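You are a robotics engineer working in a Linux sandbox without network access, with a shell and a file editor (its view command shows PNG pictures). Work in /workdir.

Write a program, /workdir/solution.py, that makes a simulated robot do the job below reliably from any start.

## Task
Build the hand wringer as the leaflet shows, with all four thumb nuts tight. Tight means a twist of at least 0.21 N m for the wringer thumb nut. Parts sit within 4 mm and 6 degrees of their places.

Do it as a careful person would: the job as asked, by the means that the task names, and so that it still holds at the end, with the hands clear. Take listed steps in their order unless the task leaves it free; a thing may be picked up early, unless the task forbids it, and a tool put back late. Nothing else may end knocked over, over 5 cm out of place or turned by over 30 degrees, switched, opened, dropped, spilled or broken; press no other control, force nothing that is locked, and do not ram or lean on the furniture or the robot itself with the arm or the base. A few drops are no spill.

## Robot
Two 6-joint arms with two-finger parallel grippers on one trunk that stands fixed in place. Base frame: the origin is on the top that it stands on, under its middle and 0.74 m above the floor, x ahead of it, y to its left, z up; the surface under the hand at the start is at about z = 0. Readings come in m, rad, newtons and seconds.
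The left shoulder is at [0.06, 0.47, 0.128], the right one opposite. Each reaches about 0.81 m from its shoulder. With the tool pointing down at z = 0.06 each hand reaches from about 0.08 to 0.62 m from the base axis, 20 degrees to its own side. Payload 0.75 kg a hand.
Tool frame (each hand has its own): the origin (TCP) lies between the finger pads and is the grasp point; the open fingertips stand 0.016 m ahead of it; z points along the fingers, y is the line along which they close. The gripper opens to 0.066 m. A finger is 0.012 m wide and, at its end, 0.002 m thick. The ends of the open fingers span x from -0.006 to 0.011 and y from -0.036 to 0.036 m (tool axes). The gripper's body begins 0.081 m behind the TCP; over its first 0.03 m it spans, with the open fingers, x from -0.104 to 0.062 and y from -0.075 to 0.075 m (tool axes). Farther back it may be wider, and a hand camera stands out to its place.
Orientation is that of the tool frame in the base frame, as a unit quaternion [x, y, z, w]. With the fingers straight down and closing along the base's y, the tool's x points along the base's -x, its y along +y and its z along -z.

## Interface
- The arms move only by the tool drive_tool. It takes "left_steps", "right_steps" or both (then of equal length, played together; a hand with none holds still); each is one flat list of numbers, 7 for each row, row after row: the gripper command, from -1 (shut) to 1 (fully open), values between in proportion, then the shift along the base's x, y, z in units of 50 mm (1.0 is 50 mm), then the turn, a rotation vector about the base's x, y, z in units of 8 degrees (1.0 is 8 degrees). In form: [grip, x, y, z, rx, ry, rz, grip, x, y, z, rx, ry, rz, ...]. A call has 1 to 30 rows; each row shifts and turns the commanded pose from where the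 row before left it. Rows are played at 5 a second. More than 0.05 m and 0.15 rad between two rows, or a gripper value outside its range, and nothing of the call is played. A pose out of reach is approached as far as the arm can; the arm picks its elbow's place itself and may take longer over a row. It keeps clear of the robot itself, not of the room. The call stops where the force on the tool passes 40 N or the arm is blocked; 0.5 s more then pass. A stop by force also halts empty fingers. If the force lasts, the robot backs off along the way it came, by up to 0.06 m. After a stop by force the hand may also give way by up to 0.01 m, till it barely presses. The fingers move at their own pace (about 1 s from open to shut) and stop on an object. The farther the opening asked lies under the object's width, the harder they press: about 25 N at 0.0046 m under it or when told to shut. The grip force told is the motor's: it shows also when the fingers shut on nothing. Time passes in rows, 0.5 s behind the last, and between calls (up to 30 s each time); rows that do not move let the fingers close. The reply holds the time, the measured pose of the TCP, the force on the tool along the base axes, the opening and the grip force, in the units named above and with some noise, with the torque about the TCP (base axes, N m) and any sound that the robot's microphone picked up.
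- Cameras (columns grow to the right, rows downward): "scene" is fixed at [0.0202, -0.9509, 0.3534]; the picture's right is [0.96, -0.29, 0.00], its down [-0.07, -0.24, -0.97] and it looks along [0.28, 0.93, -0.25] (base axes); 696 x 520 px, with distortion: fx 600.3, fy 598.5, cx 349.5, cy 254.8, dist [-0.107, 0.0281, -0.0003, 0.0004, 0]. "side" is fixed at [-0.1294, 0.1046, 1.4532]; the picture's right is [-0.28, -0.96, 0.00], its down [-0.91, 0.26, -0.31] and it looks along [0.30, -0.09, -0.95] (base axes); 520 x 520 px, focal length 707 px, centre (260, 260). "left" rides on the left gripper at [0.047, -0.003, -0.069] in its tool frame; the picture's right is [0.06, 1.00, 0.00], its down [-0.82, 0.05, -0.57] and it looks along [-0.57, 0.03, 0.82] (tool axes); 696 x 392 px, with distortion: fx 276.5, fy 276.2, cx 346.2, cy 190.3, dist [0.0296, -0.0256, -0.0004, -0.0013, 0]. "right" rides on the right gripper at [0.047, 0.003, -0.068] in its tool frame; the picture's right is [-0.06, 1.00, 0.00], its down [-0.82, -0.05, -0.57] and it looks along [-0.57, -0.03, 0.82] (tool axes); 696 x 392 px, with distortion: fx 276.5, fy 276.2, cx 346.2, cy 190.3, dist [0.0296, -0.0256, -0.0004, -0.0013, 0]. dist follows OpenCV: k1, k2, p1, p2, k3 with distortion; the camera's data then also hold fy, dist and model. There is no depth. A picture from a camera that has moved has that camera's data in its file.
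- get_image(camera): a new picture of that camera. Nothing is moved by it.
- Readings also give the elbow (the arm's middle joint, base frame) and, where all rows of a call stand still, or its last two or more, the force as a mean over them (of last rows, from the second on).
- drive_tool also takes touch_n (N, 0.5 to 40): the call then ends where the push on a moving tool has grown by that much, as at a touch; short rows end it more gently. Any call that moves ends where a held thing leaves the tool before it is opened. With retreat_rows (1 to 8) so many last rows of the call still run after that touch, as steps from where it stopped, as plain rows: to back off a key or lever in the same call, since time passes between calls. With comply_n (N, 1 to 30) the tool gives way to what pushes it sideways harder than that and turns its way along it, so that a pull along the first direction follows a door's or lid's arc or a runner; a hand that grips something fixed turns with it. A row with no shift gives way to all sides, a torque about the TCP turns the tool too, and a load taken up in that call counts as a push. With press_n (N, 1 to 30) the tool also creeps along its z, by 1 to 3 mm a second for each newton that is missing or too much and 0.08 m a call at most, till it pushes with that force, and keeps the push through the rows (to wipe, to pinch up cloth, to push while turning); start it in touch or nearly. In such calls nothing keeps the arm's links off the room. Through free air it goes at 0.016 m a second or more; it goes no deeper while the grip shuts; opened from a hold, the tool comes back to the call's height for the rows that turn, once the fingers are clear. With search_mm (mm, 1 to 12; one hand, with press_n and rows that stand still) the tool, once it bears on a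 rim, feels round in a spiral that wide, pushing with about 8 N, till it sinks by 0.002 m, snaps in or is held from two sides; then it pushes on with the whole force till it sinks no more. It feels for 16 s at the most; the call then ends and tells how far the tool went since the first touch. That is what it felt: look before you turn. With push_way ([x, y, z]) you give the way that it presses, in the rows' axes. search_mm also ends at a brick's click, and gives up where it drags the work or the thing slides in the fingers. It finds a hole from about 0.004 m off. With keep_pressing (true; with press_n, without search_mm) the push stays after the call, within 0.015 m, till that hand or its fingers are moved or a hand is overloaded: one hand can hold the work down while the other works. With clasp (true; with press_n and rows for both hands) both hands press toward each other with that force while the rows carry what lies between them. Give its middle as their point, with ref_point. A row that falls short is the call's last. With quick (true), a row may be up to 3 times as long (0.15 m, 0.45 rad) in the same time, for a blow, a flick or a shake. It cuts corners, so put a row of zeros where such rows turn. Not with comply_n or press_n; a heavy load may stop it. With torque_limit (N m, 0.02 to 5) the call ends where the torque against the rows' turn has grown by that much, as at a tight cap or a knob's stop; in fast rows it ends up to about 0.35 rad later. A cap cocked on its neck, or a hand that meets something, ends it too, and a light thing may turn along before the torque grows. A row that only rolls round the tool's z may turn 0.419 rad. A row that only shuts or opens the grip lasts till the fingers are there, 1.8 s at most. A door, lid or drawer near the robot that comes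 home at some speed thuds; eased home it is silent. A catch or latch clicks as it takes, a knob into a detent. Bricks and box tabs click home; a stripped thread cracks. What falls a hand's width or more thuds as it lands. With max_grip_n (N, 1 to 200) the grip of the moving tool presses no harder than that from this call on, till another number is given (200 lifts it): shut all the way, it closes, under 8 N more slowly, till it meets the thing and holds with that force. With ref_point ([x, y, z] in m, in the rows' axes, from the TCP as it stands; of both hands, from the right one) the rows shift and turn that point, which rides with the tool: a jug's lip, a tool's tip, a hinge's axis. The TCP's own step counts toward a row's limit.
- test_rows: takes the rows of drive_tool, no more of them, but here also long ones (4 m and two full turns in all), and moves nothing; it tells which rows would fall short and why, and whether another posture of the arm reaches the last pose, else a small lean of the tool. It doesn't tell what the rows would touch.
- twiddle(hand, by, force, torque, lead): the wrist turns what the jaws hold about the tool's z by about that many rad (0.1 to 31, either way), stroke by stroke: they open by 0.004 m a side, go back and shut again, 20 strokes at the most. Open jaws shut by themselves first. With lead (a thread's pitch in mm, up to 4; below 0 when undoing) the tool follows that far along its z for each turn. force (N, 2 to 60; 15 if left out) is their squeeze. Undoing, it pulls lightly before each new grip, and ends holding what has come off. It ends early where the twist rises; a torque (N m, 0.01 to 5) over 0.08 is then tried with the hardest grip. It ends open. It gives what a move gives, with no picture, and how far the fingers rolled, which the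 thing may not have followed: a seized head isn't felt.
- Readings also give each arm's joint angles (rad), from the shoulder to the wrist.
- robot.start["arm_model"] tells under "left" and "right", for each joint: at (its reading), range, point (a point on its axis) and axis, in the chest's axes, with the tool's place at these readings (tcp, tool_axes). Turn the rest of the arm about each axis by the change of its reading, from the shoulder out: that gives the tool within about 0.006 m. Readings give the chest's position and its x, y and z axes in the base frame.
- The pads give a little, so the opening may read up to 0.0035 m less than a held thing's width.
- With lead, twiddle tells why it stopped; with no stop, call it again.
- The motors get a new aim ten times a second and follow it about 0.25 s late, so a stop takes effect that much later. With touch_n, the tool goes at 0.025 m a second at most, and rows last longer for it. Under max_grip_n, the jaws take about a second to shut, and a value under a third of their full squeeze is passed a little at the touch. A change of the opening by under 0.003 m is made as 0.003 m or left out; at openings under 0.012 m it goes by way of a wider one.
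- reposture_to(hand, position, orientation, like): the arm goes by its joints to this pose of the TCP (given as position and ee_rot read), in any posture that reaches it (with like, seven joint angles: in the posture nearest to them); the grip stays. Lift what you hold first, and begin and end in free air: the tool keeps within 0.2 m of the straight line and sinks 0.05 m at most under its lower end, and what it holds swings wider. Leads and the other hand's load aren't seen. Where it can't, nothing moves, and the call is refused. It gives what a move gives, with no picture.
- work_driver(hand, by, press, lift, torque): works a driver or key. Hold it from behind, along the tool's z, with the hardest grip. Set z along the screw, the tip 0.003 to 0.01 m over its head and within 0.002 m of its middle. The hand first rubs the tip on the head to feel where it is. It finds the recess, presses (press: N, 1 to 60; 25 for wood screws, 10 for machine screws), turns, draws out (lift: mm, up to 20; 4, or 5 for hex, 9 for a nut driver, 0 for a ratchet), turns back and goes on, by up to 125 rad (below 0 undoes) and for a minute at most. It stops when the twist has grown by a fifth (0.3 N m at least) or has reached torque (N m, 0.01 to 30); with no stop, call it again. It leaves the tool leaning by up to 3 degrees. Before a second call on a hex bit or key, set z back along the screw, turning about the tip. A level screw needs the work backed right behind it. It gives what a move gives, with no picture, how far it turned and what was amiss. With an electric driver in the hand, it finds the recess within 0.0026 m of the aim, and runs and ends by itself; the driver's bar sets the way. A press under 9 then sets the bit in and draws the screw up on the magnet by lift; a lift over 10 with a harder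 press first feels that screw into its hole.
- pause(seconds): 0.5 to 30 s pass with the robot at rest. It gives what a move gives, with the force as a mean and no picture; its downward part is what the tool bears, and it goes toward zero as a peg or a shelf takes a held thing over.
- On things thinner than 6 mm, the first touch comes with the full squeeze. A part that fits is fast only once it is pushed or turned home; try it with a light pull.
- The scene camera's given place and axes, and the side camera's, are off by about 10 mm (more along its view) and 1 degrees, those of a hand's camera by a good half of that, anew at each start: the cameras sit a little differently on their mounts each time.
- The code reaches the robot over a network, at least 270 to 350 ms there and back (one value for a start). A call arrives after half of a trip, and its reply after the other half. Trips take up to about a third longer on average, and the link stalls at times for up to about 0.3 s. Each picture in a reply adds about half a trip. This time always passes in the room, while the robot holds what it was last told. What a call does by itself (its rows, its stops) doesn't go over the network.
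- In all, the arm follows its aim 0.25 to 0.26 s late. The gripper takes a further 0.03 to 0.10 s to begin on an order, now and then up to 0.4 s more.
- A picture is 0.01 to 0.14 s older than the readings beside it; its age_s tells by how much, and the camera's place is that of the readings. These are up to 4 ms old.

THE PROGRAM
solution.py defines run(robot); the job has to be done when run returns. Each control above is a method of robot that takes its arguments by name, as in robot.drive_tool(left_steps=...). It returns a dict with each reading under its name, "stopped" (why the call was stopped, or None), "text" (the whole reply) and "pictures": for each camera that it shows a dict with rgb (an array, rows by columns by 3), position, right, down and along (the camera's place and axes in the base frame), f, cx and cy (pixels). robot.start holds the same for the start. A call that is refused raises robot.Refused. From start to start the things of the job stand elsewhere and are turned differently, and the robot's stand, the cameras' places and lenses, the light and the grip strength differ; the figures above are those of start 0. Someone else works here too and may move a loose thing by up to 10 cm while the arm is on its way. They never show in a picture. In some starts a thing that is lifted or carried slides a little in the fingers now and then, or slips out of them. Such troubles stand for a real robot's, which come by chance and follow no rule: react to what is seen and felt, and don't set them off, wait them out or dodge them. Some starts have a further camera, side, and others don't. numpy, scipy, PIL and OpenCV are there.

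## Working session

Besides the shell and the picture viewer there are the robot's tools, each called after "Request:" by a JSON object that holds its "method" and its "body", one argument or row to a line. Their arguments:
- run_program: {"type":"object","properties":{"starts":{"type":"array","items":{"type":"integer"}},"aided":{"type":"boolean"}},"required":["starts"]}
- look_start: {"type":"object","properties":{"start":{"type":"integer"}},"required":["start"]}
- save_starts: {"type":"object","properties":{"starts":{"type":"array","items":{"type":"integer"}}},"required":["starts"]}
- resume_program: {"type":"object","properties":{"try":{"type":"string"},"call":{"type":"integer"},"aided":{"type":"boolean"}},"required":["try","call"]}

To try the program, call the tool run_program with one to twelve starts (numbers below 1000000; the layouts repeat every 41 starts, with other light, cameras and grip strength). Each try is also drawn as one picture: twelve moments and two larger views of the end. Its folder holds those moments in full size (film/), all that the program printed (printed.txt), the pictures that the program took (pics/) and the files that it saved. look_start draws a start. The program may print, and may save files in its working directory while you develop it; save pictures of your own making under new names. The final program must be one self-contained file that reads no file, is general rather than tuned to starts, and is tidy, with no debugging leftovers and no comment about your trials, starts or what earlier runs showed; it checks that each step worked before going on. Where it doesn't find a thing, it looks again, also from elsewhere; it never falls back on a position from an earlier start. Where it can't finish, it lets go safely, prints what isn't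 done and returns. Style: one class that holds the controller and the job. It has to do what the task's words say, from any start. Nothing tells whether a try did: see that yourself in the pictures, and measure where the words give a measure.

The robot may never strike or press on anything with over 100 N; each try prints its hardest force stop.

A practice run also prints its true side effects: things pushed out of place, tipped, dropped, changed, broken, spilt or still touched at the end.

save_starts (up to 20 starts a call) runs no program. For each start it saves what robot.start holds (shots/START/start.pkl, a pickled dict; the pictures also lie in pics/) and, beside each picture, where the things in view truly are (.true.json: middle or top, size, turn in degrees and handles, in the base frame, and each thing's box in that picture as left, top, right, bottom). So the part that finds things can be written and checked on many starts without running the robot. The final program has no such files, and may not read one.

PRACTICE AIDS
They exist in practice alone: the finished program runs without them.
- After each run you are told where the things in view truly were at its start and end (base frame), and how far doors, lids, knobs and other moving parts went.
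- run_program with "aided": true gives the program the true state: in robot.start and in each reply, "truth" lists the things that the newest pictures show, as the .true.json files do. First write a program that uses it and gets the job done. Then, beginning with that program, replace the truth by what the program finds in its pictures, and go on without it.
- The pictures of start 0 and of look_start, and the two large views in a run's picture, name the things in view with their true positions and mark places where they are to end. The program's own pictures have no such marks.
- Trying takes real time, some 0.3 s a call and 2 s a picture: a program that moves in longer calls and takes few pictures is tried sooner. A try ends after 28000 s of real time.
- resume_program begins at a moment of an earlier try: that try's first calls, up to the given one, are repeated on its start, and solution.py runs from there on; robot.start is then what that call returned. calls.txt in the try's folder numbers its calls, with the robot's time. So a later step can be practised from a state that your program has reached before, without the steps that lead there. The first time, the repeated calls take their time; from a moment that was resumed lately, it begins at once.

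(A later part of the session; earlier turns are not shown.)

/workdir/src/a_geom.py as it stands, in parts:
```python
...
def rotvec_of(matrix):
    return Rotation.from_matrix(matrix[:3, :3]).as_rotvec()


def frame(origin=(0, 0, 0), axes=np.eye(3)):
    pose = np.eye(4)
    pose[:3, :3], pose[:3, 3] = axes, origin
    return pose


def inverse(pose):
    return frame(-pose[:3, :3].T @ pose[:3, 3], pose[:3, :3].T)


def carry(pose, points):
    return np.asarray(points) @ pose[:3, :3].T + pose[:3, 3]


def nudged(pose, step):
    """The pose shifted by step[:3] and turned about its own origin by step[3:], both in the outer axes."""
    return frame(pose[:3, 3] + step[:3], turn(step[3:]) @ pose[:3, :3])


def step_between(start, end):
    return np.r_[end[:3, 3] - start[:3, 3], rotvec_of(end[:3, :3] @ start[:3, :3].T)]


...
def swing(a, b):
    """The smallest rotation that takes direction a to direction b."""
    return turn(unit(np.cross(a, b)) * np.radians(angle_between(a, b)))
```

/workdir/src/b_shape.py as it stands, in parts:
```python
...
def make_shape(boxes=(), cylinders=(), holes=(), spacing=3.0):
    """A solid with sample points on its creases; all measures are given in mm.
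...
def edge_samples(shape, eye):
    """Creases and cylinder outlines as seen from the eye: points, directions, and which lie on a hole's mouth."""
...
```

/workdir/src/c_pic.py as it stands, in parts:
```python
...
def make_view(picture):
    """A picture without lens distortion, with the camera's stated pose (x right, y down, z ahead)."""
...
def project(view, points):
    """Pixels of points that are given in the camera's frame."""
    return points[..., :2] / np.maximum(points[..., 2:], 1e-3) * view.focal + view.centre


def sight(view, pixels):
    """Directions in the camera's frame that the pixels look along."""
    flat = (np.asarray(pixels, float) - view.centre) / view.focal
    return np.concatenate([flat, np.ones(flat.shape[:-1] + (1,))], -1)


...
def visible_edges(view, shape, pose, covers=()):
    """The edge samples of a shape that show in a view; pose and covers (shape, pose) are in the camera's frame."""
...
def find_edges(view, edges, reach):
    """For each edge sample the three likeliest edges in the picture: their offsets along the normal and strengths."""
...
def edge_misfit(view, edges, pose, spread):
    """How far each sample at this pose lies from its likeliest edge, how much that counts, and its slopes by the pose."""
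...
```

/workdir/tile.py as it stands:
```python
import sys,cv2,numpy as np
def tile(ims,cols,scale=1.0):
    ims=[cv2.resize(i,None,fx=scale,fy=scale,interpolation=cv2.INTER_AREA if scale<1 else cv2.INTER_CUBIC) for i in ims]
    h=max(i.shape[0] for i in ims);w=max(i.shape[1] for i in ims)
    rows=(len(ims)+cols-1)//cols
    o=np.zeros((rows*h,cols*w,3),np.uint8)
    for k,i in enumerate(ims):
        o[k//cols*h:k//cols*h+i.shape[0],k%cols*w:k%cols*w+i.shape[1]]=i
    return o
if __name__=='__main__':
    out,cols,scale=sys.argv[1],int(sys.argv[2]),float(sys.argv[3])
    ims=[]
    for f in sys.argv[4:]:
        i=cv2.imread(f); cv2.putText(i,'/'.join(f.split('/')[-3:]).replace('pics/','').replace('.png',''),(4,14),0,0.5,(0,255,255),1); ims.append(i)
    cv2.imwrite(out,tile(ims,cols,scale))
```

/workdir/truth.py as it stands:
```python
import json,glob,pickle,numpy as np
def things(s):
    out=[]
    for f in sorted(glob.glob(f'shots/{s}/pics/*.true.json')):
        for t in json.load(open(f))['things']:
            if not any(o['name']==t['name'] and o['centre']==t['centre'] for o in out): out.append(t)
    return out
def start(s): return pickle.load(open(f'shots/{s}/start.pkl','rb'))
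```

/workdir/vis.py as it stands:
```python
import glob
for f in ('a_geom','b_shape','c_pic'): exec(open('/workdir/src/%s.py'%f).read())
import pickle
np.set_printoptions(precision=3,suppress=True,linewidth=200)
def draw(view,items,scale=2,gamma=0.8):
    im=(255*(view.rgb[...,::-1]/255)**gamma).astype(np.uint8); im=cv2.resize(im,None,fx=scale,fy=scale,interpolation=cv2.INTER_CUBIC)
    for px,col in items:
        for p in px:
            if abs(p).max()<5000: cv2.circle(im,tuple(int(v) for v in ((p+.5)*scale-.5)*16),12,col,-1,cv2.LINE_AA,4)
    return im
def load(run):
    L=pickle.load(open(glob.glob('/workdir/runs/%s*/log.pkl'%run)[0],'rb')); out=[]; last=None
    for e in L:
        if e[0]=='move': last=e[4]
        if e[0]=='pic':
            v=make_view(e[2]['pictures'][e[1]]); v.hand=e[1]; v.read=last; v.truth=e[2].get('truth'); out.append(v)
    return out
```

View /workdir/v/a.png

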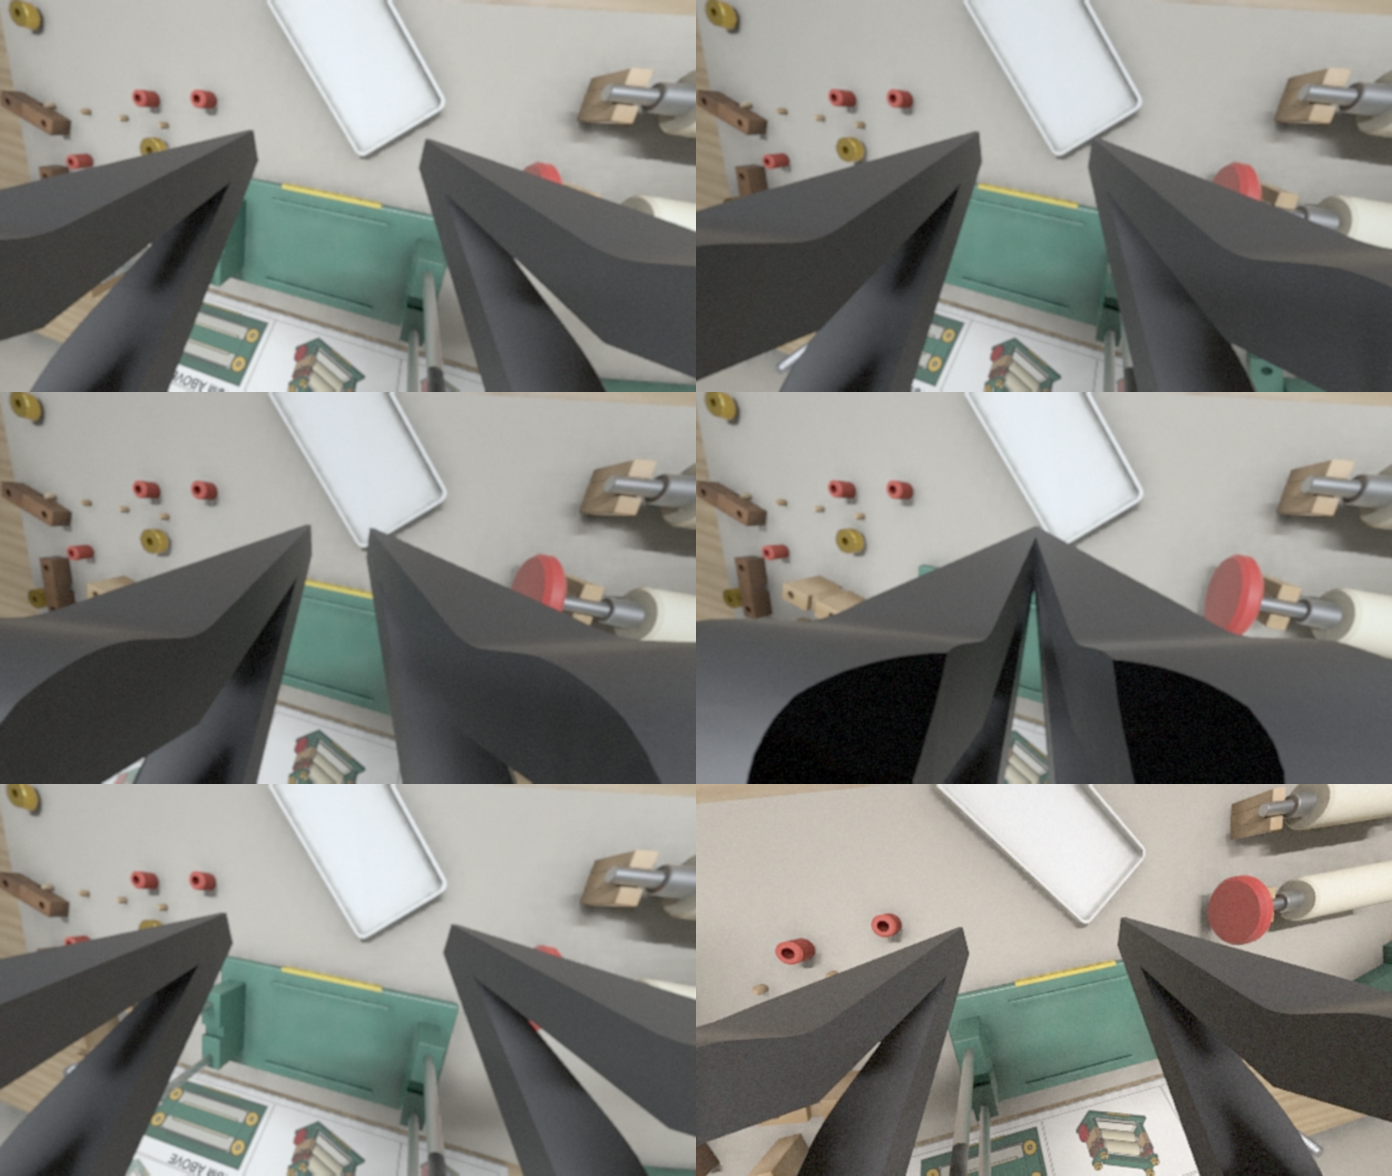

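```bash
cd /workdir; cat > t2.py <<'E'
from vis import *
from truth import *
from tile import tile
# fingertip separation at the starts
for s in range(0,40,2):
    st=start(s); out=[]
    for h in('left','right'):
        P=st['pictures'][h]; v=make_view(P)
        T=frame(st[h+'_position'],Rotation.from_quat(st[h+'_ee_rot']).as_matrix())
        out.append((P['f'],P['cx'],P['cy'],P['dist'][0],np.round((inverse(T)@v.pose)[:3,3]*1e3,1)))
    print(s,out)
ims=[]
for s in range(24):
    v=make_view(start(s)['pictures']['right']); 
    i=draw(v,[],1,0.6)[80:220,190:510].copy(); cv2.drawMarker(i,(236-190,141-80),(0,0,255));cv2.drawMarker(i,(447-190,128-80),(0,0,255)); ims.append(i)
cv2.imwrite('v/a.png',tile(ims,4))
E
python3 t2.py
```

```text
0 [(276.5, 346.2, 190.3, np.float64(0.0296), array([ 45.9,  -1.9, -69. ])), (276.5, 346.2, 190.3, np.float64(0.0296), array([ 46.6,   2.6, -68.9]))]
2 [(276.5, 346.2, 190.3, np.float64(0.0296), array([ 48.4,  -3.8, -68.7])), (276.5, 346.2, 190.3, np.float64(0.0296), array([ 47.3,   3.2, -68.9]))]
4 [(276.5, 346.2, 190.3, np.float64(0.0296), array([ 47.6,  -1.5, -69. ])), (276.5, 346.2, 190.3, np.float64(0.0296), array([ 43.9,   3.2, -65.8]))]
6 [(276.5, 346.2, 190.3, np.float64(0.0296), array([ 47.5,  -3.8, -69. ])), (276.5, 346.2, 190.3, np.float64(0.0296), array([ 47.7,   2.6, -68.8]))]
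8 [(276.5, 346.2, 190.3, np.float64(0.0296), array([ 47.9,  -3.6, -69.2])), (276.5, 346.2, 190.3, np.float64(0.0296), array([ 47.6,   3. , -68.6]))]
10 [(276.5, 346.2, 190.3, np.float64(0.0296), array([ 46.8,  -4.1, -69.1])), (276.5, 346.2, 190.3, np.float64(0.0296), array([ 47.6,   3.1, -68.6]))]
12 [(276.5, 346.2, 190.3, np.float64(0.0296), array([ 46.1,  -4. , -68.7])), (276.5, 346.2, 190.3, np.float64(0.0296), array([ 47.5,   2.2, -68.7]))]
14 [(276.5, 346.2, 190.3, np.float64(0.0296), array([ 46.6,  -4.5, -69.3])), (276.5, 346.2, 190.3, np.float64(0.0296), array([ 47.4,   2.6, -68.5]))]
16 [(276.5, 346.2, 190.3, np.float64(0.0296), array([ 48.1,  -3.3, -68.9])), (276.5, 346.2, 190.3, np.float64(0.0296), array([ 47.4,   3.4, -68.8]))]
18 [(276.5, 346.2, 190.3, np.float64(0.0296), array([ 47.7,  -1.6, -69. ])), (276.5, 346.2, 190.3, np.float64(0.0296), array([ 41.3,   2.7, -62. ]))]
20 [(276.5, 346.2, 190.3, np.float64(0.0296), array([ 48.6,  -2.8, -68.9])), (276.5, 346.2, 190.3, np.float64(0.0296), array([ 47. ,   3.3, -68.9]))]
22 [(276.5, 346.2, 190.3, np.float64(0.0296), array([ 48.1,  -3.7, -68.9])), (276.5, 346.2, 190.3, np.float64(0.0296), array([ 47.6,   2.9, -68.8]))]
24 [(276.5, 346.2, 190.3, np.float64(0.0296), array([ 47.9,  -4.2, -68.7])), (276.5, 346.2, 190.3, np.float64(0.0296), array([ 47.9,   3. , -68.6]))]
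26 [(276.5, 346.2, 190.3, np.float64(0.0296), array([ 47.8,  -4. , -68.2])), (276.5, 346.2, 190.3, np.float64(0.0296), array([ 47.8,   2.8, -68.8]))]
28 [(276.5, 346.2, 190.3, np.float64(0.0296), array([ 48.4,  -3.2, -68.8])), (276.5, 346.2, 190.3, np.float64(0.0296), array([ 47.2,   3.5, -69. ]))]
30 [(276.5, 346.2, 190.3, np.float64(0.0296), array([ 46.6,  -1.4, -68.9])), (276.5, 346.2, 190.3, np.float64(0.0296), array([ 46.5,   2.7, -68.7]))]
32 [(276.5, 346.2, 190.3, np.float64(0.0296), array([ 48.2,  -3.5, -69. ])), (276.5, 346.2, 190.3, np.float64(0.0296), array([ 47.6,   3.1, -68.7]))]
34 [(276.5, 346.2, 190.3, np.float64(0.0296), array([ 46.1,  -1.4, -69.1])), (276.5, 346.2, 190.3, np.float64(0.0296), array([ 46.4,   2.8, -68.7]))]
36 [(276.5, 346.2, 190.3, np.float64(0.0296), array([ 48. ,  -3.4, -68.9])), (276.5, 346.2, 190.3, np.float64(0.0296), array([ 47.4,   3.6, -68.7]))]
38 [(276.5, 346.2, 190.3, np.float64(0.0296), array([ 46.5,  -1.4, -68.9])), (276.5, 346.2, 190.3, np.float64(0.0296), array([ 46.3,   2.8, -68.8]))]
```

View /workdir/v/a.png

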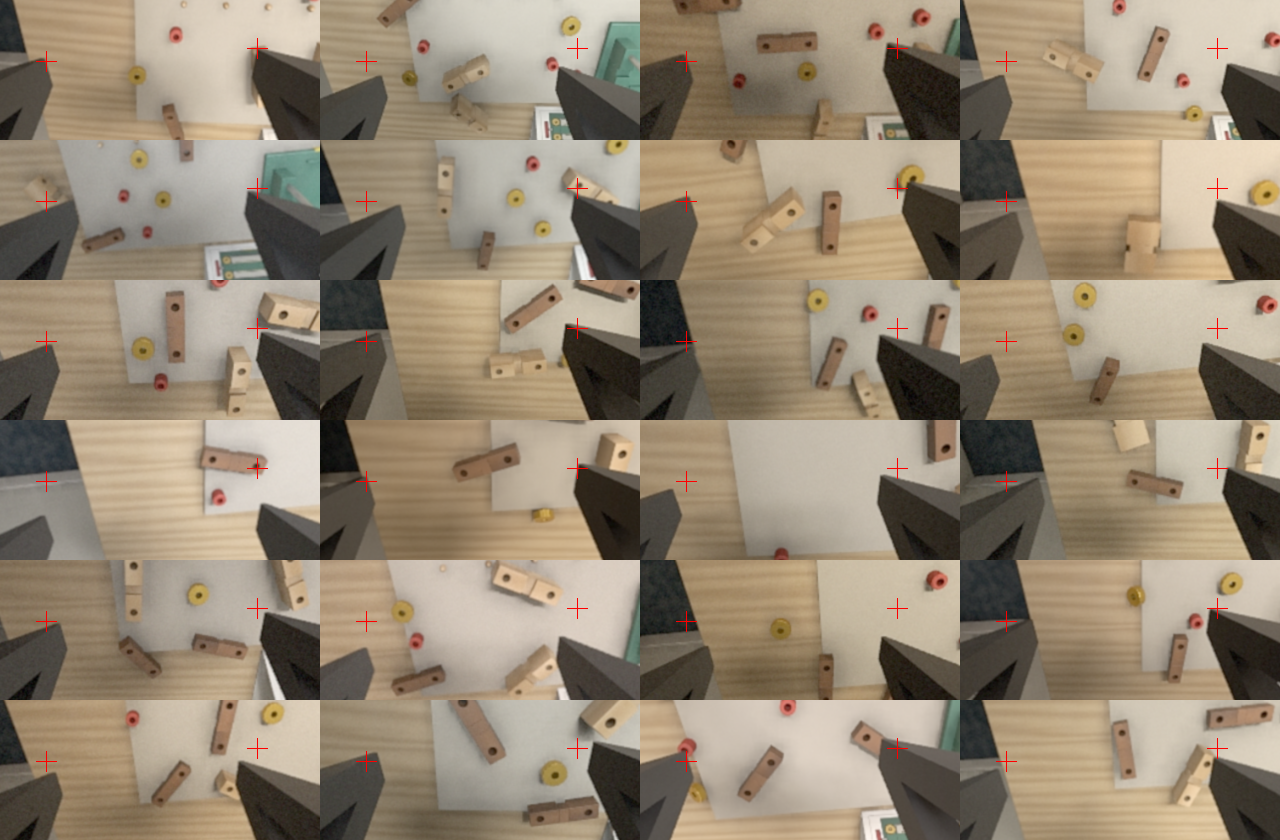

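```bash
cd /workdir; cat > t3.py <<'E'
from vis import *
from tile import tile
from scipy.optimize import minimize
def base_shape(d):
    # x: toward the back, y: left, z from the mat's top
    D=Record(**d)
    b=[(-D.px,D.px,-D.py,D.py,0,D.pz),(-D.px-D.st,-D.px+D.si,-D.sy,D.sy,D.s0,D.s1)]
    c=[]
    for s in(-1,1):
        y=s*D.ry
        b+=[(-D.bx,-D.nx,y-D.by,y+D.by,D.pz-1,D.bz),(D.nx,D.bx,y-D.by,y+D.by,D.pz-1,D.bz),(-D.nx-1,D.nx+1,y-D.by,y+D.by,D.pz-1,D.nz)]
        b+=[(s*D.lx-D.lw,s*D.lx+D.lw,-D.ly,D.ly,D.pz-1,D.lz)]
        for t in(-1,1):
            c+=[((t*D.rx,y,(D.bz-1+D.tz0)/2),2,D.rr,D.tz0-D.bz+1),((t*D.rx,y,(D.tz0+D.tz1)/2),2,D.tr,D.tz1-D.tz0)]
    return make_shape(b,c,spacing=4)
d0=dict(px=60,py=120,pz=8,st=1,si=3,sy=50,s0=2,s1=9,ry=100,bx=40,nx=6,by=10,bz=50,nz=44,lx=45,lw=1.5,ly=55,lz=11,rx=28,rr=3.5,tr=4,tz0=150,tz1=172)
def green(v):
    r,g,b=v.rgb.transpose(2,0,1)
    return np.clip(((g-r)/(g+r+20)-0.04)/0.06,0,1)
def hackmask(v,ref):
    v.usable=v.usable&ref
def fingermask(W):
    m=np.max([v.rgb.max(2) for v in W],0)
    s=np.std([v.rgb.mean(2) for v in W],0)
    return cv2.erode(((m>110)).astype(np.uint8),np.ones((9,9)))>0
def render(v,shape,pose):
    im=np.zeros(v.usable.shape,np.uint8)
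    for lo,hi in shape.boxes:
        c=np.array([[(lo,hi)[i][0],(lo,hi)[j][1],(lo,hi)[k][2]] for i,j,k in np.ndindex(2,2,2)])
        cv2.fillConvexPoly(im,cv2.convexHull(np.clip(project(v,carry(pose,c)),-3000,3000).astype(np.int32)),1)
    return im
def coarse(v,shape,pose):
    G=green(v); M=v.usable.astype(np.float32)
    for it in range(3):
        m=render(v,shape,pose).astype(np.float32); S=(2*G-1)*M; r=60 if it==0 else 12
        sc=cv2.matchTemplate(np.pad(S.astype(np.float32),r),m,cv2.TM_CCORR); iy,ix=np.unravel_index(sc.argmax(),sc.shape)
        if m.sum()==0: break
        c=np.argwhere(m).mean(0)[::-1]
        pose=frame((0,0,0),swing(sight(v,c),sight(v,c+(ix-r,iy-r))))@pose
    return pose
def fit(v,shape,pose,sched=((12,6),(8,3),(5,2),(3,1),(3,.7)),prior=None):
    p0=pose
    for reach,spread in sched:
        e=visible_edges(v,shape,pose)
        if len(e.index)<20: return pose,0,None
        find_edges(v,e,reach)
        for it in range(4):
            g,w,J=edge_misfit(v,e,pose,spread); w=w/spread**2*0.2
            Pm=np.diag([1/.02**2]*3+[1/.1**2]*3)
            pose=nudged(pose,np.linalg.solve(J.T@(J*w[:,None])+Pm,J.T@(w*g)+Pm@step_between(pose,p0)))
    g,w,J=edge_misfit(v,e,pose,1.0)
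    return pose,w.sum()/e.weights.sum(),e
if __name__=='__main__':
    V=load('004'); S=base_shape(d0); B=frame((.42,0,.009))
    ims=[]
    for h in('left','right'):
        W=[v for v in V if v.hand==h]; m=fingermask(W[:22])
        for v in W[:22]: hackmask(v,m)
        for k in (0,3,4,7,12,19):
            v=W[k]; P=inverse(v.pose)@B; P=coarse(v,S,P); P,sc,e=fit(v,S,P)
            print(h,k,sc,(v.pose@P)[:3,3],np.degrees(rotvec_of(v.pose@P)))
            if h=='right': ims.append(draw(v,[(visible_edges(v,S,P).pixels,(0,0,255))],2)[:,350:1050])
    cv2.imwrite('v/a.png',tile(ims,3,.8))
E
python3 t3.py
```

```text
left 0 0.336224843652746 [0.422 0.009 0.015] [ 1.28  -0.321  1.207]
left 3 0.3302797536864784 [0.421 0.009 0.012] [-0.138  0.728  0.742]
left 4 0.3244815662025978 [0.422 0.013 0.017] [2.091 0.238 0.663]
left 7 0.32354670650231226 [0.424 0.003 0.017] [ 1.341 -2.125  1.183]
left 12 0.3134225273933424 [0.424 0.008 0.012] [ 1.217 -2.168  1.239]
left 19 0.41580869989872693 [0.426 0.004 0.021] [ 2.147 -0.353  0.787]
right 0 0.4198263700616115 [0.415 0.002 0.018] [ 0.697  0.898 -0.074]
right 3 0.3900393913575743 [0.42  0.001 0.019] [1.201 0.677 0.204]
right 4 0.3904928396561496 [0.42  0.001 0.017] [0.796 0.902 0.27 ]
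right 7 0.35686594722111153 [0.417 0.004 0.016] [ 0.821 -0.23  -0.152]
right 12 0.4093255471471281 [0.42  0.001 0.009] [ 0.433 -0.79   0.213]
right 19 0.45060766933495816 [0.421 0.005 0.025] [ 0.91   0.874 -0.167]
```

View /workdir/v/a.png

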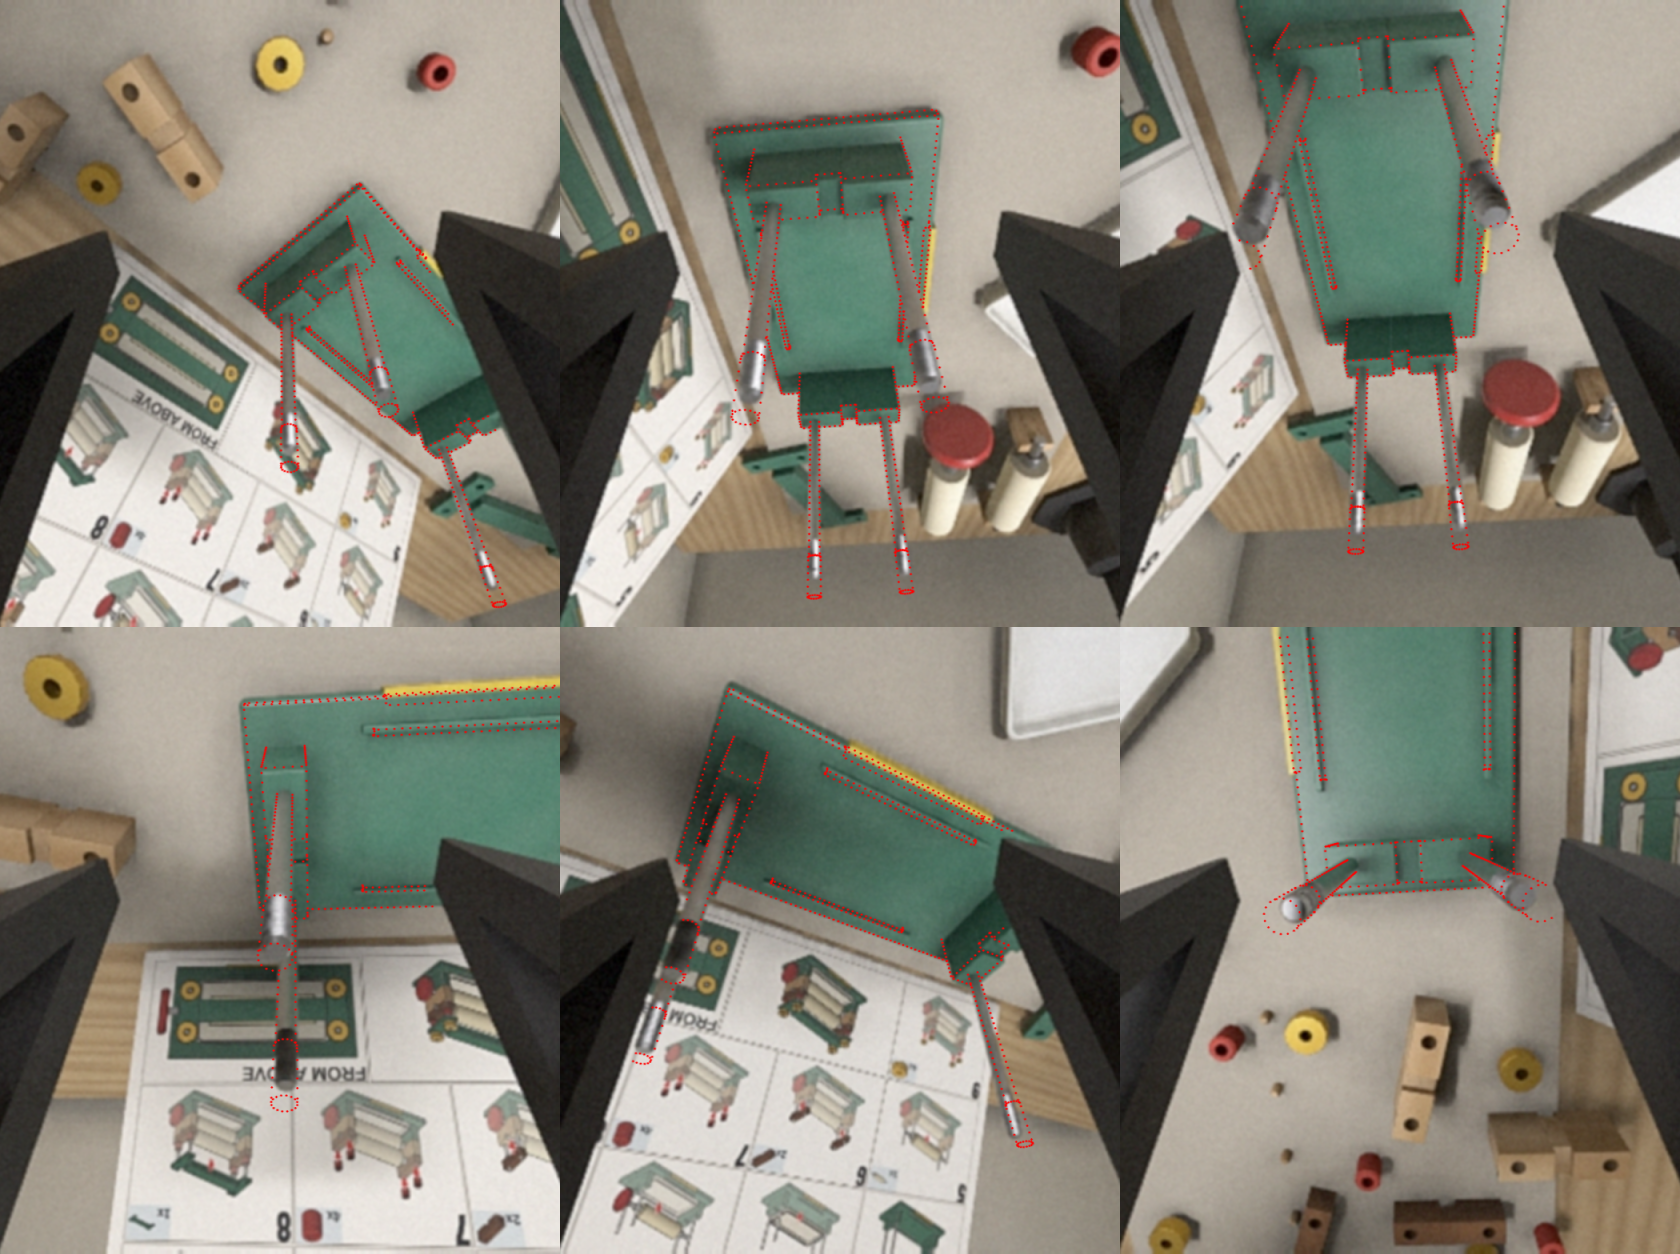

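```bash
cd /workdir; cat > dimfit.py <<'E'
from t3 import *
def dimfit(maker,d,free,obs,rounds=((6,3),(5,2),(4,1.5),(3,1),(3,.7),(3,.7)),sig=3.0,focal=False):
    # obs: list of [view,pose,covers]
    d=dict(d); d00=dict(d)
    for reach,spread in rounds:
        S=maker(d); Sd=[]
        for k in free:
            for eps in(1e-3,-1e-3):
                S2=maker({**d,k:d[k]+eps})
                if len(S2.points)==len(S.points): break
            Sd.append((S2,eps))
        n=len(free)+(1 if focal else 0); H=np.eye(n)/sig**2; b=np.array([(d00[k]-d[k])/sig**2 for k in free]+[0]*(n-len(free))); keep=[]
        for o in obs:
            v=o[0]; o[1],sc,e=fit(v,S,o[1],((reach,spread),))
            if e is None: continue
            P=o[1]; e=find_edges(v,visible_edges(v,S,P,o[2] if len(o)>2 else ()),reach); g,w,J=edge_misfit(v,e,P,spread); w=w/spread**2*.2
            eye=inverse(P)[:3,3]; K=[]
            for S2,eps in Sd:
                p2=edge_samples(S2,eye)[0]
                K.append(((project(v,carry(P,p2[e.index]))-e.pixels)*e.normals).sum(1)/eps if len(p2)==len(edge_samples(S,eye)[0]) else np.zeros(len(g)))
            if focal: K.append(((e.pixels-v.centre)*e.normals).sum(1)*0.01)
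            K=np.array(K).T; K[abs(K)>50]=0
            A=np.linalg.inv(J.T@(J*w[:,None])+np.diag([1/.02**2]*3+[1/.1**2]*3)); Bm=J.T@(K*w[:,None])
            H+=K.T@(K*w[:,None])-Bm.T@A@Bm; b+=K.T@(w*g)-Bm.T@A@(J.T@(w*g)); keep.append((o,A,Bm,sc))
        x=np.linalg.solve(H,b)*1.3
        for k,dx in zip(free,x): d[k]+=dx
        for o,A,Bm,sc in keep: o[1]=nudged(o[1],-A@Bm@x)
        if focal:
            for v in {id(o[0]):o[0] for o in obs}.values(): v.focal=v.focal*(1+.01*x[-1])
    sd=np.sqrt(np.diag(np.linalg.inv(H)))
    print('score',np.mean([k[3] for k in keep]).round(3),' '.join('%s=%.2f(%.2f)'%(k,d[k],s) for k,s in zip(free,sd)),obs[0][0].focal)
    return d
if __name__=='__main__':
    V=load('004'); d=dict(d0,tz0=144,tz1=165,py=120,ly=60,s1=8.5,si=0); S=base_shape(d); B=frame((.42,0,.009))
    O={}
    for h in('left','right'):
        W=[v for v in V if v.hand==h]; m=fingermask(W[:22]); O[h]=[]
        for k,v in enumerate(W[:22]):
            hackmask(v,m)
            if k in(10,11,17): continue
            P=inverse(v.pose)@B; P=coarse(v,S,P); P,sc,e=fit(v,S,P)
            O[h].append([v,P])
    free=[k for k in d if k!='ry']
    for i in range(2): d=dimfit(base_shape,d,free,O['left']+O['right'])
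    for h in O: dimfit(base_shape,d,free,O[h],focal=True)
    pickle.dump((d,O),open('basefit.pkl','wb'))
    S=base_shape(d)
    cv2.imwrite('v/a.png',tile([draw(v,[(visible_edges(v,S,P).pixels,(0,0,255))],3)[:1000,600:1450] for v,P in [O['right'][k] for k in(3,7)]],2))
E
time python3 dimfit.py
```

```text
score 0.532 px=60.97(0.06) py=121.81(0.09) pz=8.21(0.24) st=0.12(0.09) si=-0.14(0.09) sy=50.35(0.21) s0=0.84(0.51) s1=8.44(0.28) bx=40.39(0.07) nx=5.90(0.10) by=9.93(0.04) bz=50.56(0.26) nz=45.22(0.33) lx=45.27(0.06) lw=1.33(0.05) ly=61.38(0.20) lz=9.72(0.25) rx=28.55(0.04) rr=3.98(0.02) tr=3.90(0.03) tz0=142.33(0.28) tz1=162.72(0.30) [276.5 276.2]
score 0.524 px=61.68(0.08) py=121.72(0.09) pz=8.21(0.28) st=0.12(3.00) si=-0.14(3.00) sy=50.35(3.00) s0=0.84(3.00) s1=8.44(3.00) bx=40.28(0.08) nx=5.94(0.10) by=9.96(0.04) bz=51.26(0.28) nz=45.87(0.33) lx=45.49(0.07) lw=1.06(0.05) ly=61.23(0.18) lz=9.61(0.27) rx=28.57(0.04) rr=3.99(0.03) tr=3.94(0.04) tz0=142.33(3.00) tz1=162.44(0.31) [276.5 276.2]
score 0.495 px=62.07(0.10) py=121.49(0.14) pz=9.59(0.33) st=0.12(3.00) si=-0.14(3.00) sy=50.35(3.00) s0=0.84(3.00) s1=8.44(3.00) bx=40.27(0.10) nx=5.99(0.15) by=9.95(0.06) bz=52.70(0.36) nz=47.34(0.44) lx=45.97(0.10) lw=0.48(0.08) ly=61.16(0.27) lz=10.56(0.33) rx=28.58(0.06) rr=3.96(0.04) tr=3.92(0.05) tz0=142.33(3.00) tz1=164.15(0.43) [277.306 277.005]
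score 0.58 px=61.72(0.09) py=121.68(0.13) pz=10.05(0.28) st=0.12(3.00) si=-0.14(3.00) sy=50.35(3.00) s0=0.84(3.00) s1=8.44(3.00) bx=40.39(0.11) nx=5.95(0.14) by=10.02(0.06) bz=52.68(0.31) nz=47.18(0.41) lx=45.78(0.08) lw=0.42(0.07) ly=61.26(0.23) lz=10.82(0.28) rx=28.63(0.06) rr=4.04(0.04) tr=4.01(0.05) tz0=142.33(3.00) tz1=163.71(0.37) [276.955 276.654]
real	0m54.225s
user	0m53.911s
sys	0m0.755s
```

View /workdir/v/a.png

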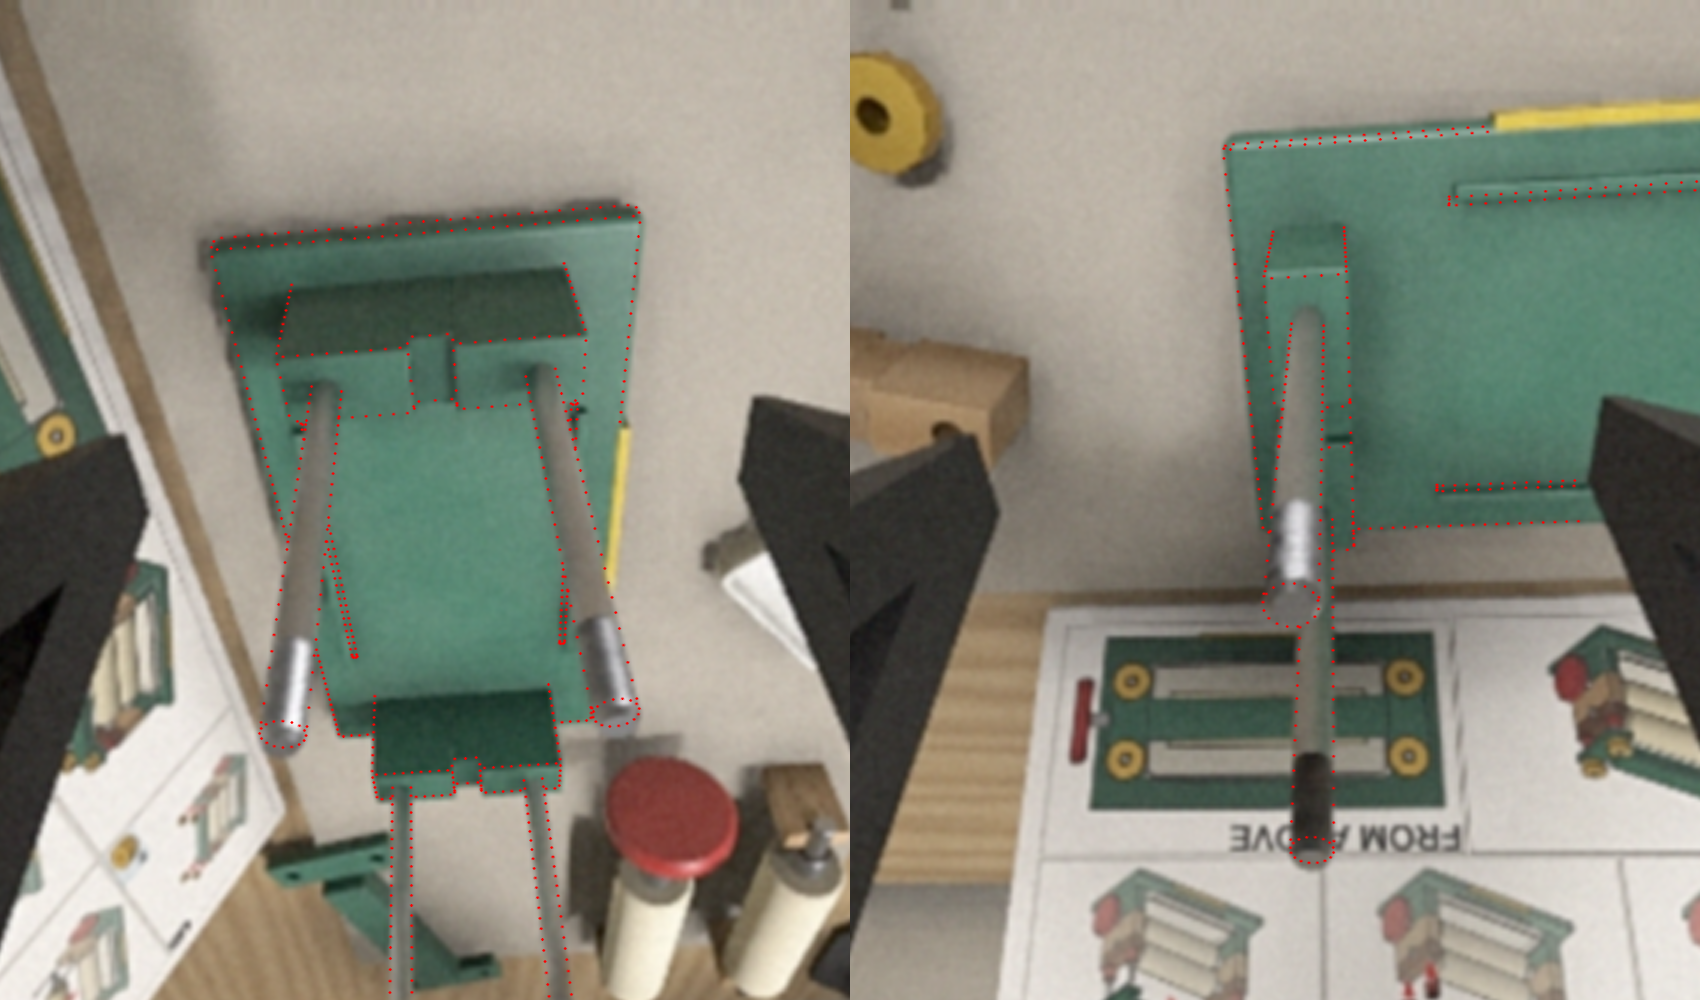

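```bash
cd /workdir; cat > t4.py <<'E'
from dimfit import *
def base_shape(d):
    D=Record(**d)
    b=[(-D.px,D.px,-D.py,D.py,0,D.pz),(-D.px-D.st,-D.px,-D.sy,D.sy,D.s0,D.s1)]
    c=[];m=[]
    for s in(-1,1):
        y=s*D.ry
        b+=[(-D.bx,-D.nx,y-D.by,y+D.by,D.pz,D.bz),(D.nx,D.bx,y-D.by,y+D.by,D.pz,D.bz),(-D.nx,D.nx,y-D.by,y+D.by,D.pz,D.nz)]
        b+=[(s*D.lx-D.lw,s*D.lx+D.lw,-D.ly,D.ly,D.pz,D.lz)]
        for t in(-1,1):
            c+=[((t*D.rx,y,(D.bz+D.tz1)/2),2,D.rr,D.tz1-D.bz)]; m+=[((t*D.rx,y,D.tz0),2,D.rr),((t*D.rx,y,D.tz2),2,D.tr)]
    return make_shape(b,c,m,spacing=4)
if __name__=='__main__':
    d,O=pickle.load(open('basefit.pkl','rb'))
    for h in O:
        for o in O[h]: o[0].focal=np.array([276.5,276.2])
    d.update(st=2,s0=2,s1=9,px=62,pz=10,bz=53,nz=47.5,lw=1.5,lx=46,lz=13,tz0=144,tz1=164,tz2=165,tr=3.2); d.pop('si')
    free=[k for k in d if k!='ry']
    for i in range(3): d=dimfit(base_shape,d,free,O['left']+O['right'],rounds=((4,1.5),(3,1),(3,.7),(3,.7),(3,.7)))
    pickle.dump((d,O),open('basefit2.pkl','wb'))
    S=base_shape(d)
    cv2.imwrite('v/a.png',tile([draw(v,[(visible_edges(v,S,P).pixels,(0,0,255))],3)[:1000,600:1450] for v,P in [O['right'][k] for k in(4,10)]],2))
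    for h in O:
        for v,P in O[h]:
            W=v.pose@P; print(h,np.array(v.read[h+'_joint angles']),(W[:3,3]-(.42,0,.009))*1e3,np.degrees(rotvec_of(W)).round(1),fit(v,S,P,((3,.7),))[1].round(2))
E
time python3 t4.py
```

```text
score 0.523 px=61.34(0.06) py=121.45(0.09) pz=12.83(0.24) st=3.81(0.09) sy=50.80(0.15) s0=4.67(0.38) s1=13.63(0.26) bx=40.29(0.07) nx=5.99(0.09) by=10.00(0.04) bz=54.69(0.25) nz=49.18(0.29) lx=46.30(0.05) lw=1.33(0.04) ly=61.35(0.13) lz=13.67(0.24) rx=28.56(0.04) rr=3.96(0.02) tr=3.02(0.04) tz0=145.99(0.28) tz1=165.84(0.27) tz2=167.37(0.27) [276.5 276.2]
score 0.539 px=61.18(0.06) py=121.41(0.08) pz=14.55(0.20) st=4.08(0.09) sy=50.92(0.15) s0=6.04(0.29) s1=15.40(0.21) bx=40.39(0.07) nx=5.94(0.09) by=10.01(0.04) bz=56.36(0.21) nz=50.83(0.26) lx=46.53(0.04) lw=1.38(0.03) ly=61.36(0.12) lz=14.74(0.20) rx=28.56(0.04) rr=3.96(0.02) tr=3.01(0.04) tz0=147.84(0.25) tz1=167.73(0.24) tz2=169.32(0.24) [276.5 276.2]
score 0.579 px=61.09(0.05) py=121.35(0.09) pz=15.14(0.19) st=3.95(0.09) sy=50.88(0.15) s0=5.92(0.29) s1=15.29(0.21) bx=40.40(0.07) nx=6.00(0.09) by=10.05(0.04) bz=56.72(0.21) nz=51.23(0.26) lx=46.53(3.00) lw=1.38(3.00) ly=61.37(3.00) lz=14.74(3.00) rx=28.56(0.04) rr=3.96(0.02) tr=3.02(0.04) tz0=148.08(0.25) tz1=167.95(0.24) tz2=169.56(0.24) [276.5 276.2]
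left [ 0.728  0.157  0.     1.302  0.002  1.689 -0.133] [ 2.801  6.005 -2.971] [1.5 0.3 1. ] 0.5
left [ 0.803  0.527  0.     0.819 -0.01   1.972 -0.077] [3.805 6.306 0.848] [ 1.6 -0.2  1.1] 0.51
left [ 0.798  0.513  0.     0.897  0.01   1.754 -0.768] [3.433 9.416 0.503] [1.5 0.  1.1] 0.5
left [ 0.648  0.36   0.     1.183  0.145  1.524 -0.92 ] [ 1.177  9.137 -1.625] [1.5 0.5 0.8] 0.49
left [ 0.744  0.499  0.     0.942  0.14   1.599 -0.819] [ 1.195 10.389 -0.873] [1.5 0.4 0.9] 0.49
left [ 0.808  0.473  0.     1.033  0.185  1.26  -0.435] [-3.082 11.141 -1.32 ] [1.5 0.5 0.5] 0.55
left [ 0.808  0.637  0.     0.689 -0.014  1.827  0.792] [1.505 2.018 1.383] [ 1.5 -0.2  1.1] 0.54
left [ 0.876  0.482  0.     0.983 -0.014  1.703  0.867] [2.769 2.971 0.96 ] [ 1.5 -0.1  0.9] 0.5
left [0.935 0.428 0.    1.089 0.138 1.443 0.935] [0.767 6.374 1.597] [1.1 0.7 0.6] 0.56
left [0.918 0.572 0.    0.855 0.328 1.548 0.963] [1.459 8.433 2.345] [1.7 0.4 0.6] 0.55
left [ 1.018  0.291  0.     1.248 -0.089  1.463  0.494] [1.795 7.336 0.502] [1.2 0.1 0.9] 0.55
left [ 1.049  0.293  0.     1.443 -0.099  1.25   0.548] [1.453 6.058 1.69 ] [1.1 0.2 0.7] 0.59
left [ 1.117  0.436  0.     1.367 -0.115  1.068  1.307] [0.207 4.192 4.377] [1.1 0.3 0.8] 0.63
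left [ 1.042  0.361  0.     1.55  -0.176  1.171  1.107] [1.705 0.692 3.88 ] [1.1 0.2 0.8] 0.51
left [ 0.998  0.356  0.     1.054 -0.017  1.745  0.998] [5.496 5.532 0.128] [ 1.5 -0.1  1. ] 0.56
left [0.75  0.536 0.    0.84  0.11  1.688 2.335] [7.665 1.624 0.603] [1.7 0.1 1. ] 0.53
left [0.679 0.401 0.    1.131 0.321 1.388 2.232] [5.07  3.334 0.674] [1.7 0.5 0.7] 0.51
left [ 0.738  0.403  0.     1.004 -0.009  1.754  0.747] [ 2.587  1.257 -1.26 ] [ 1.5 -0.1  1.1] 0.52
left [0.878 0.426 0.    1.119 0.414 1.604 0.939] [4.177 7.897 1.475] [1.7 0.4 0.4] 0.58
right [ 0.726  0.157  0.     1.311  0.009  1.684 -0.136] [-4.027  5.067  0.477] [0.6 1.4 0.2] 0.57
right [ 0.803  0.532  0.     0.815 -0.005  1.974 -0.075] [-3.103  3.853  0.523] [0.7 1.3 0.3] 0.62
right [ 0.798  0.52   0.     0.887  0.012  1.768 -0.77 ] [-0.858  2.337  0.733] [0.6 0.9 0.4] 0.59
right [ 0.646  0.354  0.     1.192  0.154  1.518 -0.918] [-0.402  3.276  2.286] [0.7 0.7 0.1] 0.58
right [ 0.742  0.499  0.     0.944  0.147  1.599 -0.817] [-0.352  1.873  1.491] [0.6 0.8 0.3] 0.59
right [ 0.808  0.476  0.     1.028  0.188  1.269 -0.436] [-0.236 -1.743  0.963] [0.5 0.9 0.4] 0.63
right [ 0.805  0.637  0.     0.695 -0.009  1.82   0.791] [-3.7    3.561  2.328] [0.8 1.3 0.5] 0.62
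right [ 0.876  0.482  0.     0.983 -0.009  1.7    0.866] [-3.792  3.49   0.562] [0.7 1.7 0.1] 0.57
right [0.935 0.421 0.    1.103 0.143 1.428 0.934] [-1.905  1.895 -0.837] [0.9 1.8 0.3] 0.63
right [0.918 0.572 0.    0.857 0.332 1.543 0.969] [-0.223  1.957 -1.125] [0.9 1.5 0.3] 0.67
right [ 1.016  0.291  0.     1.25  -0.082  1.459  0.494] [-2.408  0.888 -2.947] [0.4 1.6 0.2] 0.68
right [ 1.044  0.293  0.     1.445 -0.093  1.244  0.545] [-0.89  -0.284 -2.116] [0.5 1.8 0. ] 0.69
right [ 1.115  0.435  0.     1.374 -0.115  1.054  1.306] [ 0.606 -1.756 -2.613] [ 0.4  1.8 -0.3] 0.66
right [ 1.042  0.361  0.     1.548 -0.173  1.166  1.103] [ 0.356  0.295 -0.766] [ 0.7  1.9 -0.4] 0.59
right [ 0.998  0.351  0.     1.066 -0.014  1.738  0.995] [-3.645  3.943 -2.601] [0.7 1.8 0.3] 0.65
right [0.75  0.522 0.    0.867 0.11  1.665 2.339] [-1.423  6.619  2.802] [1.4 0.9 0.4] 0.59
right [0.679 0.391 0.    1.148 0.319 1.374 2.231] [0.505 6.151 4.383] [1.5 0.7 0.1] 0.59
right [ 0.737  0.396  0.     1.016 -0.002  1.749  0.744] [-4.59   5.819  1.87 ] [1.  1.4 0.3] 0.59
right [0.876 0.431 0.    1.121 0.421 1.599 0.934] [0.265 3.466 0.057] [1.1 1.5 0.2] 0.7
real	0m24.477s
user	0m23.798s
sys	0m0.828s
```

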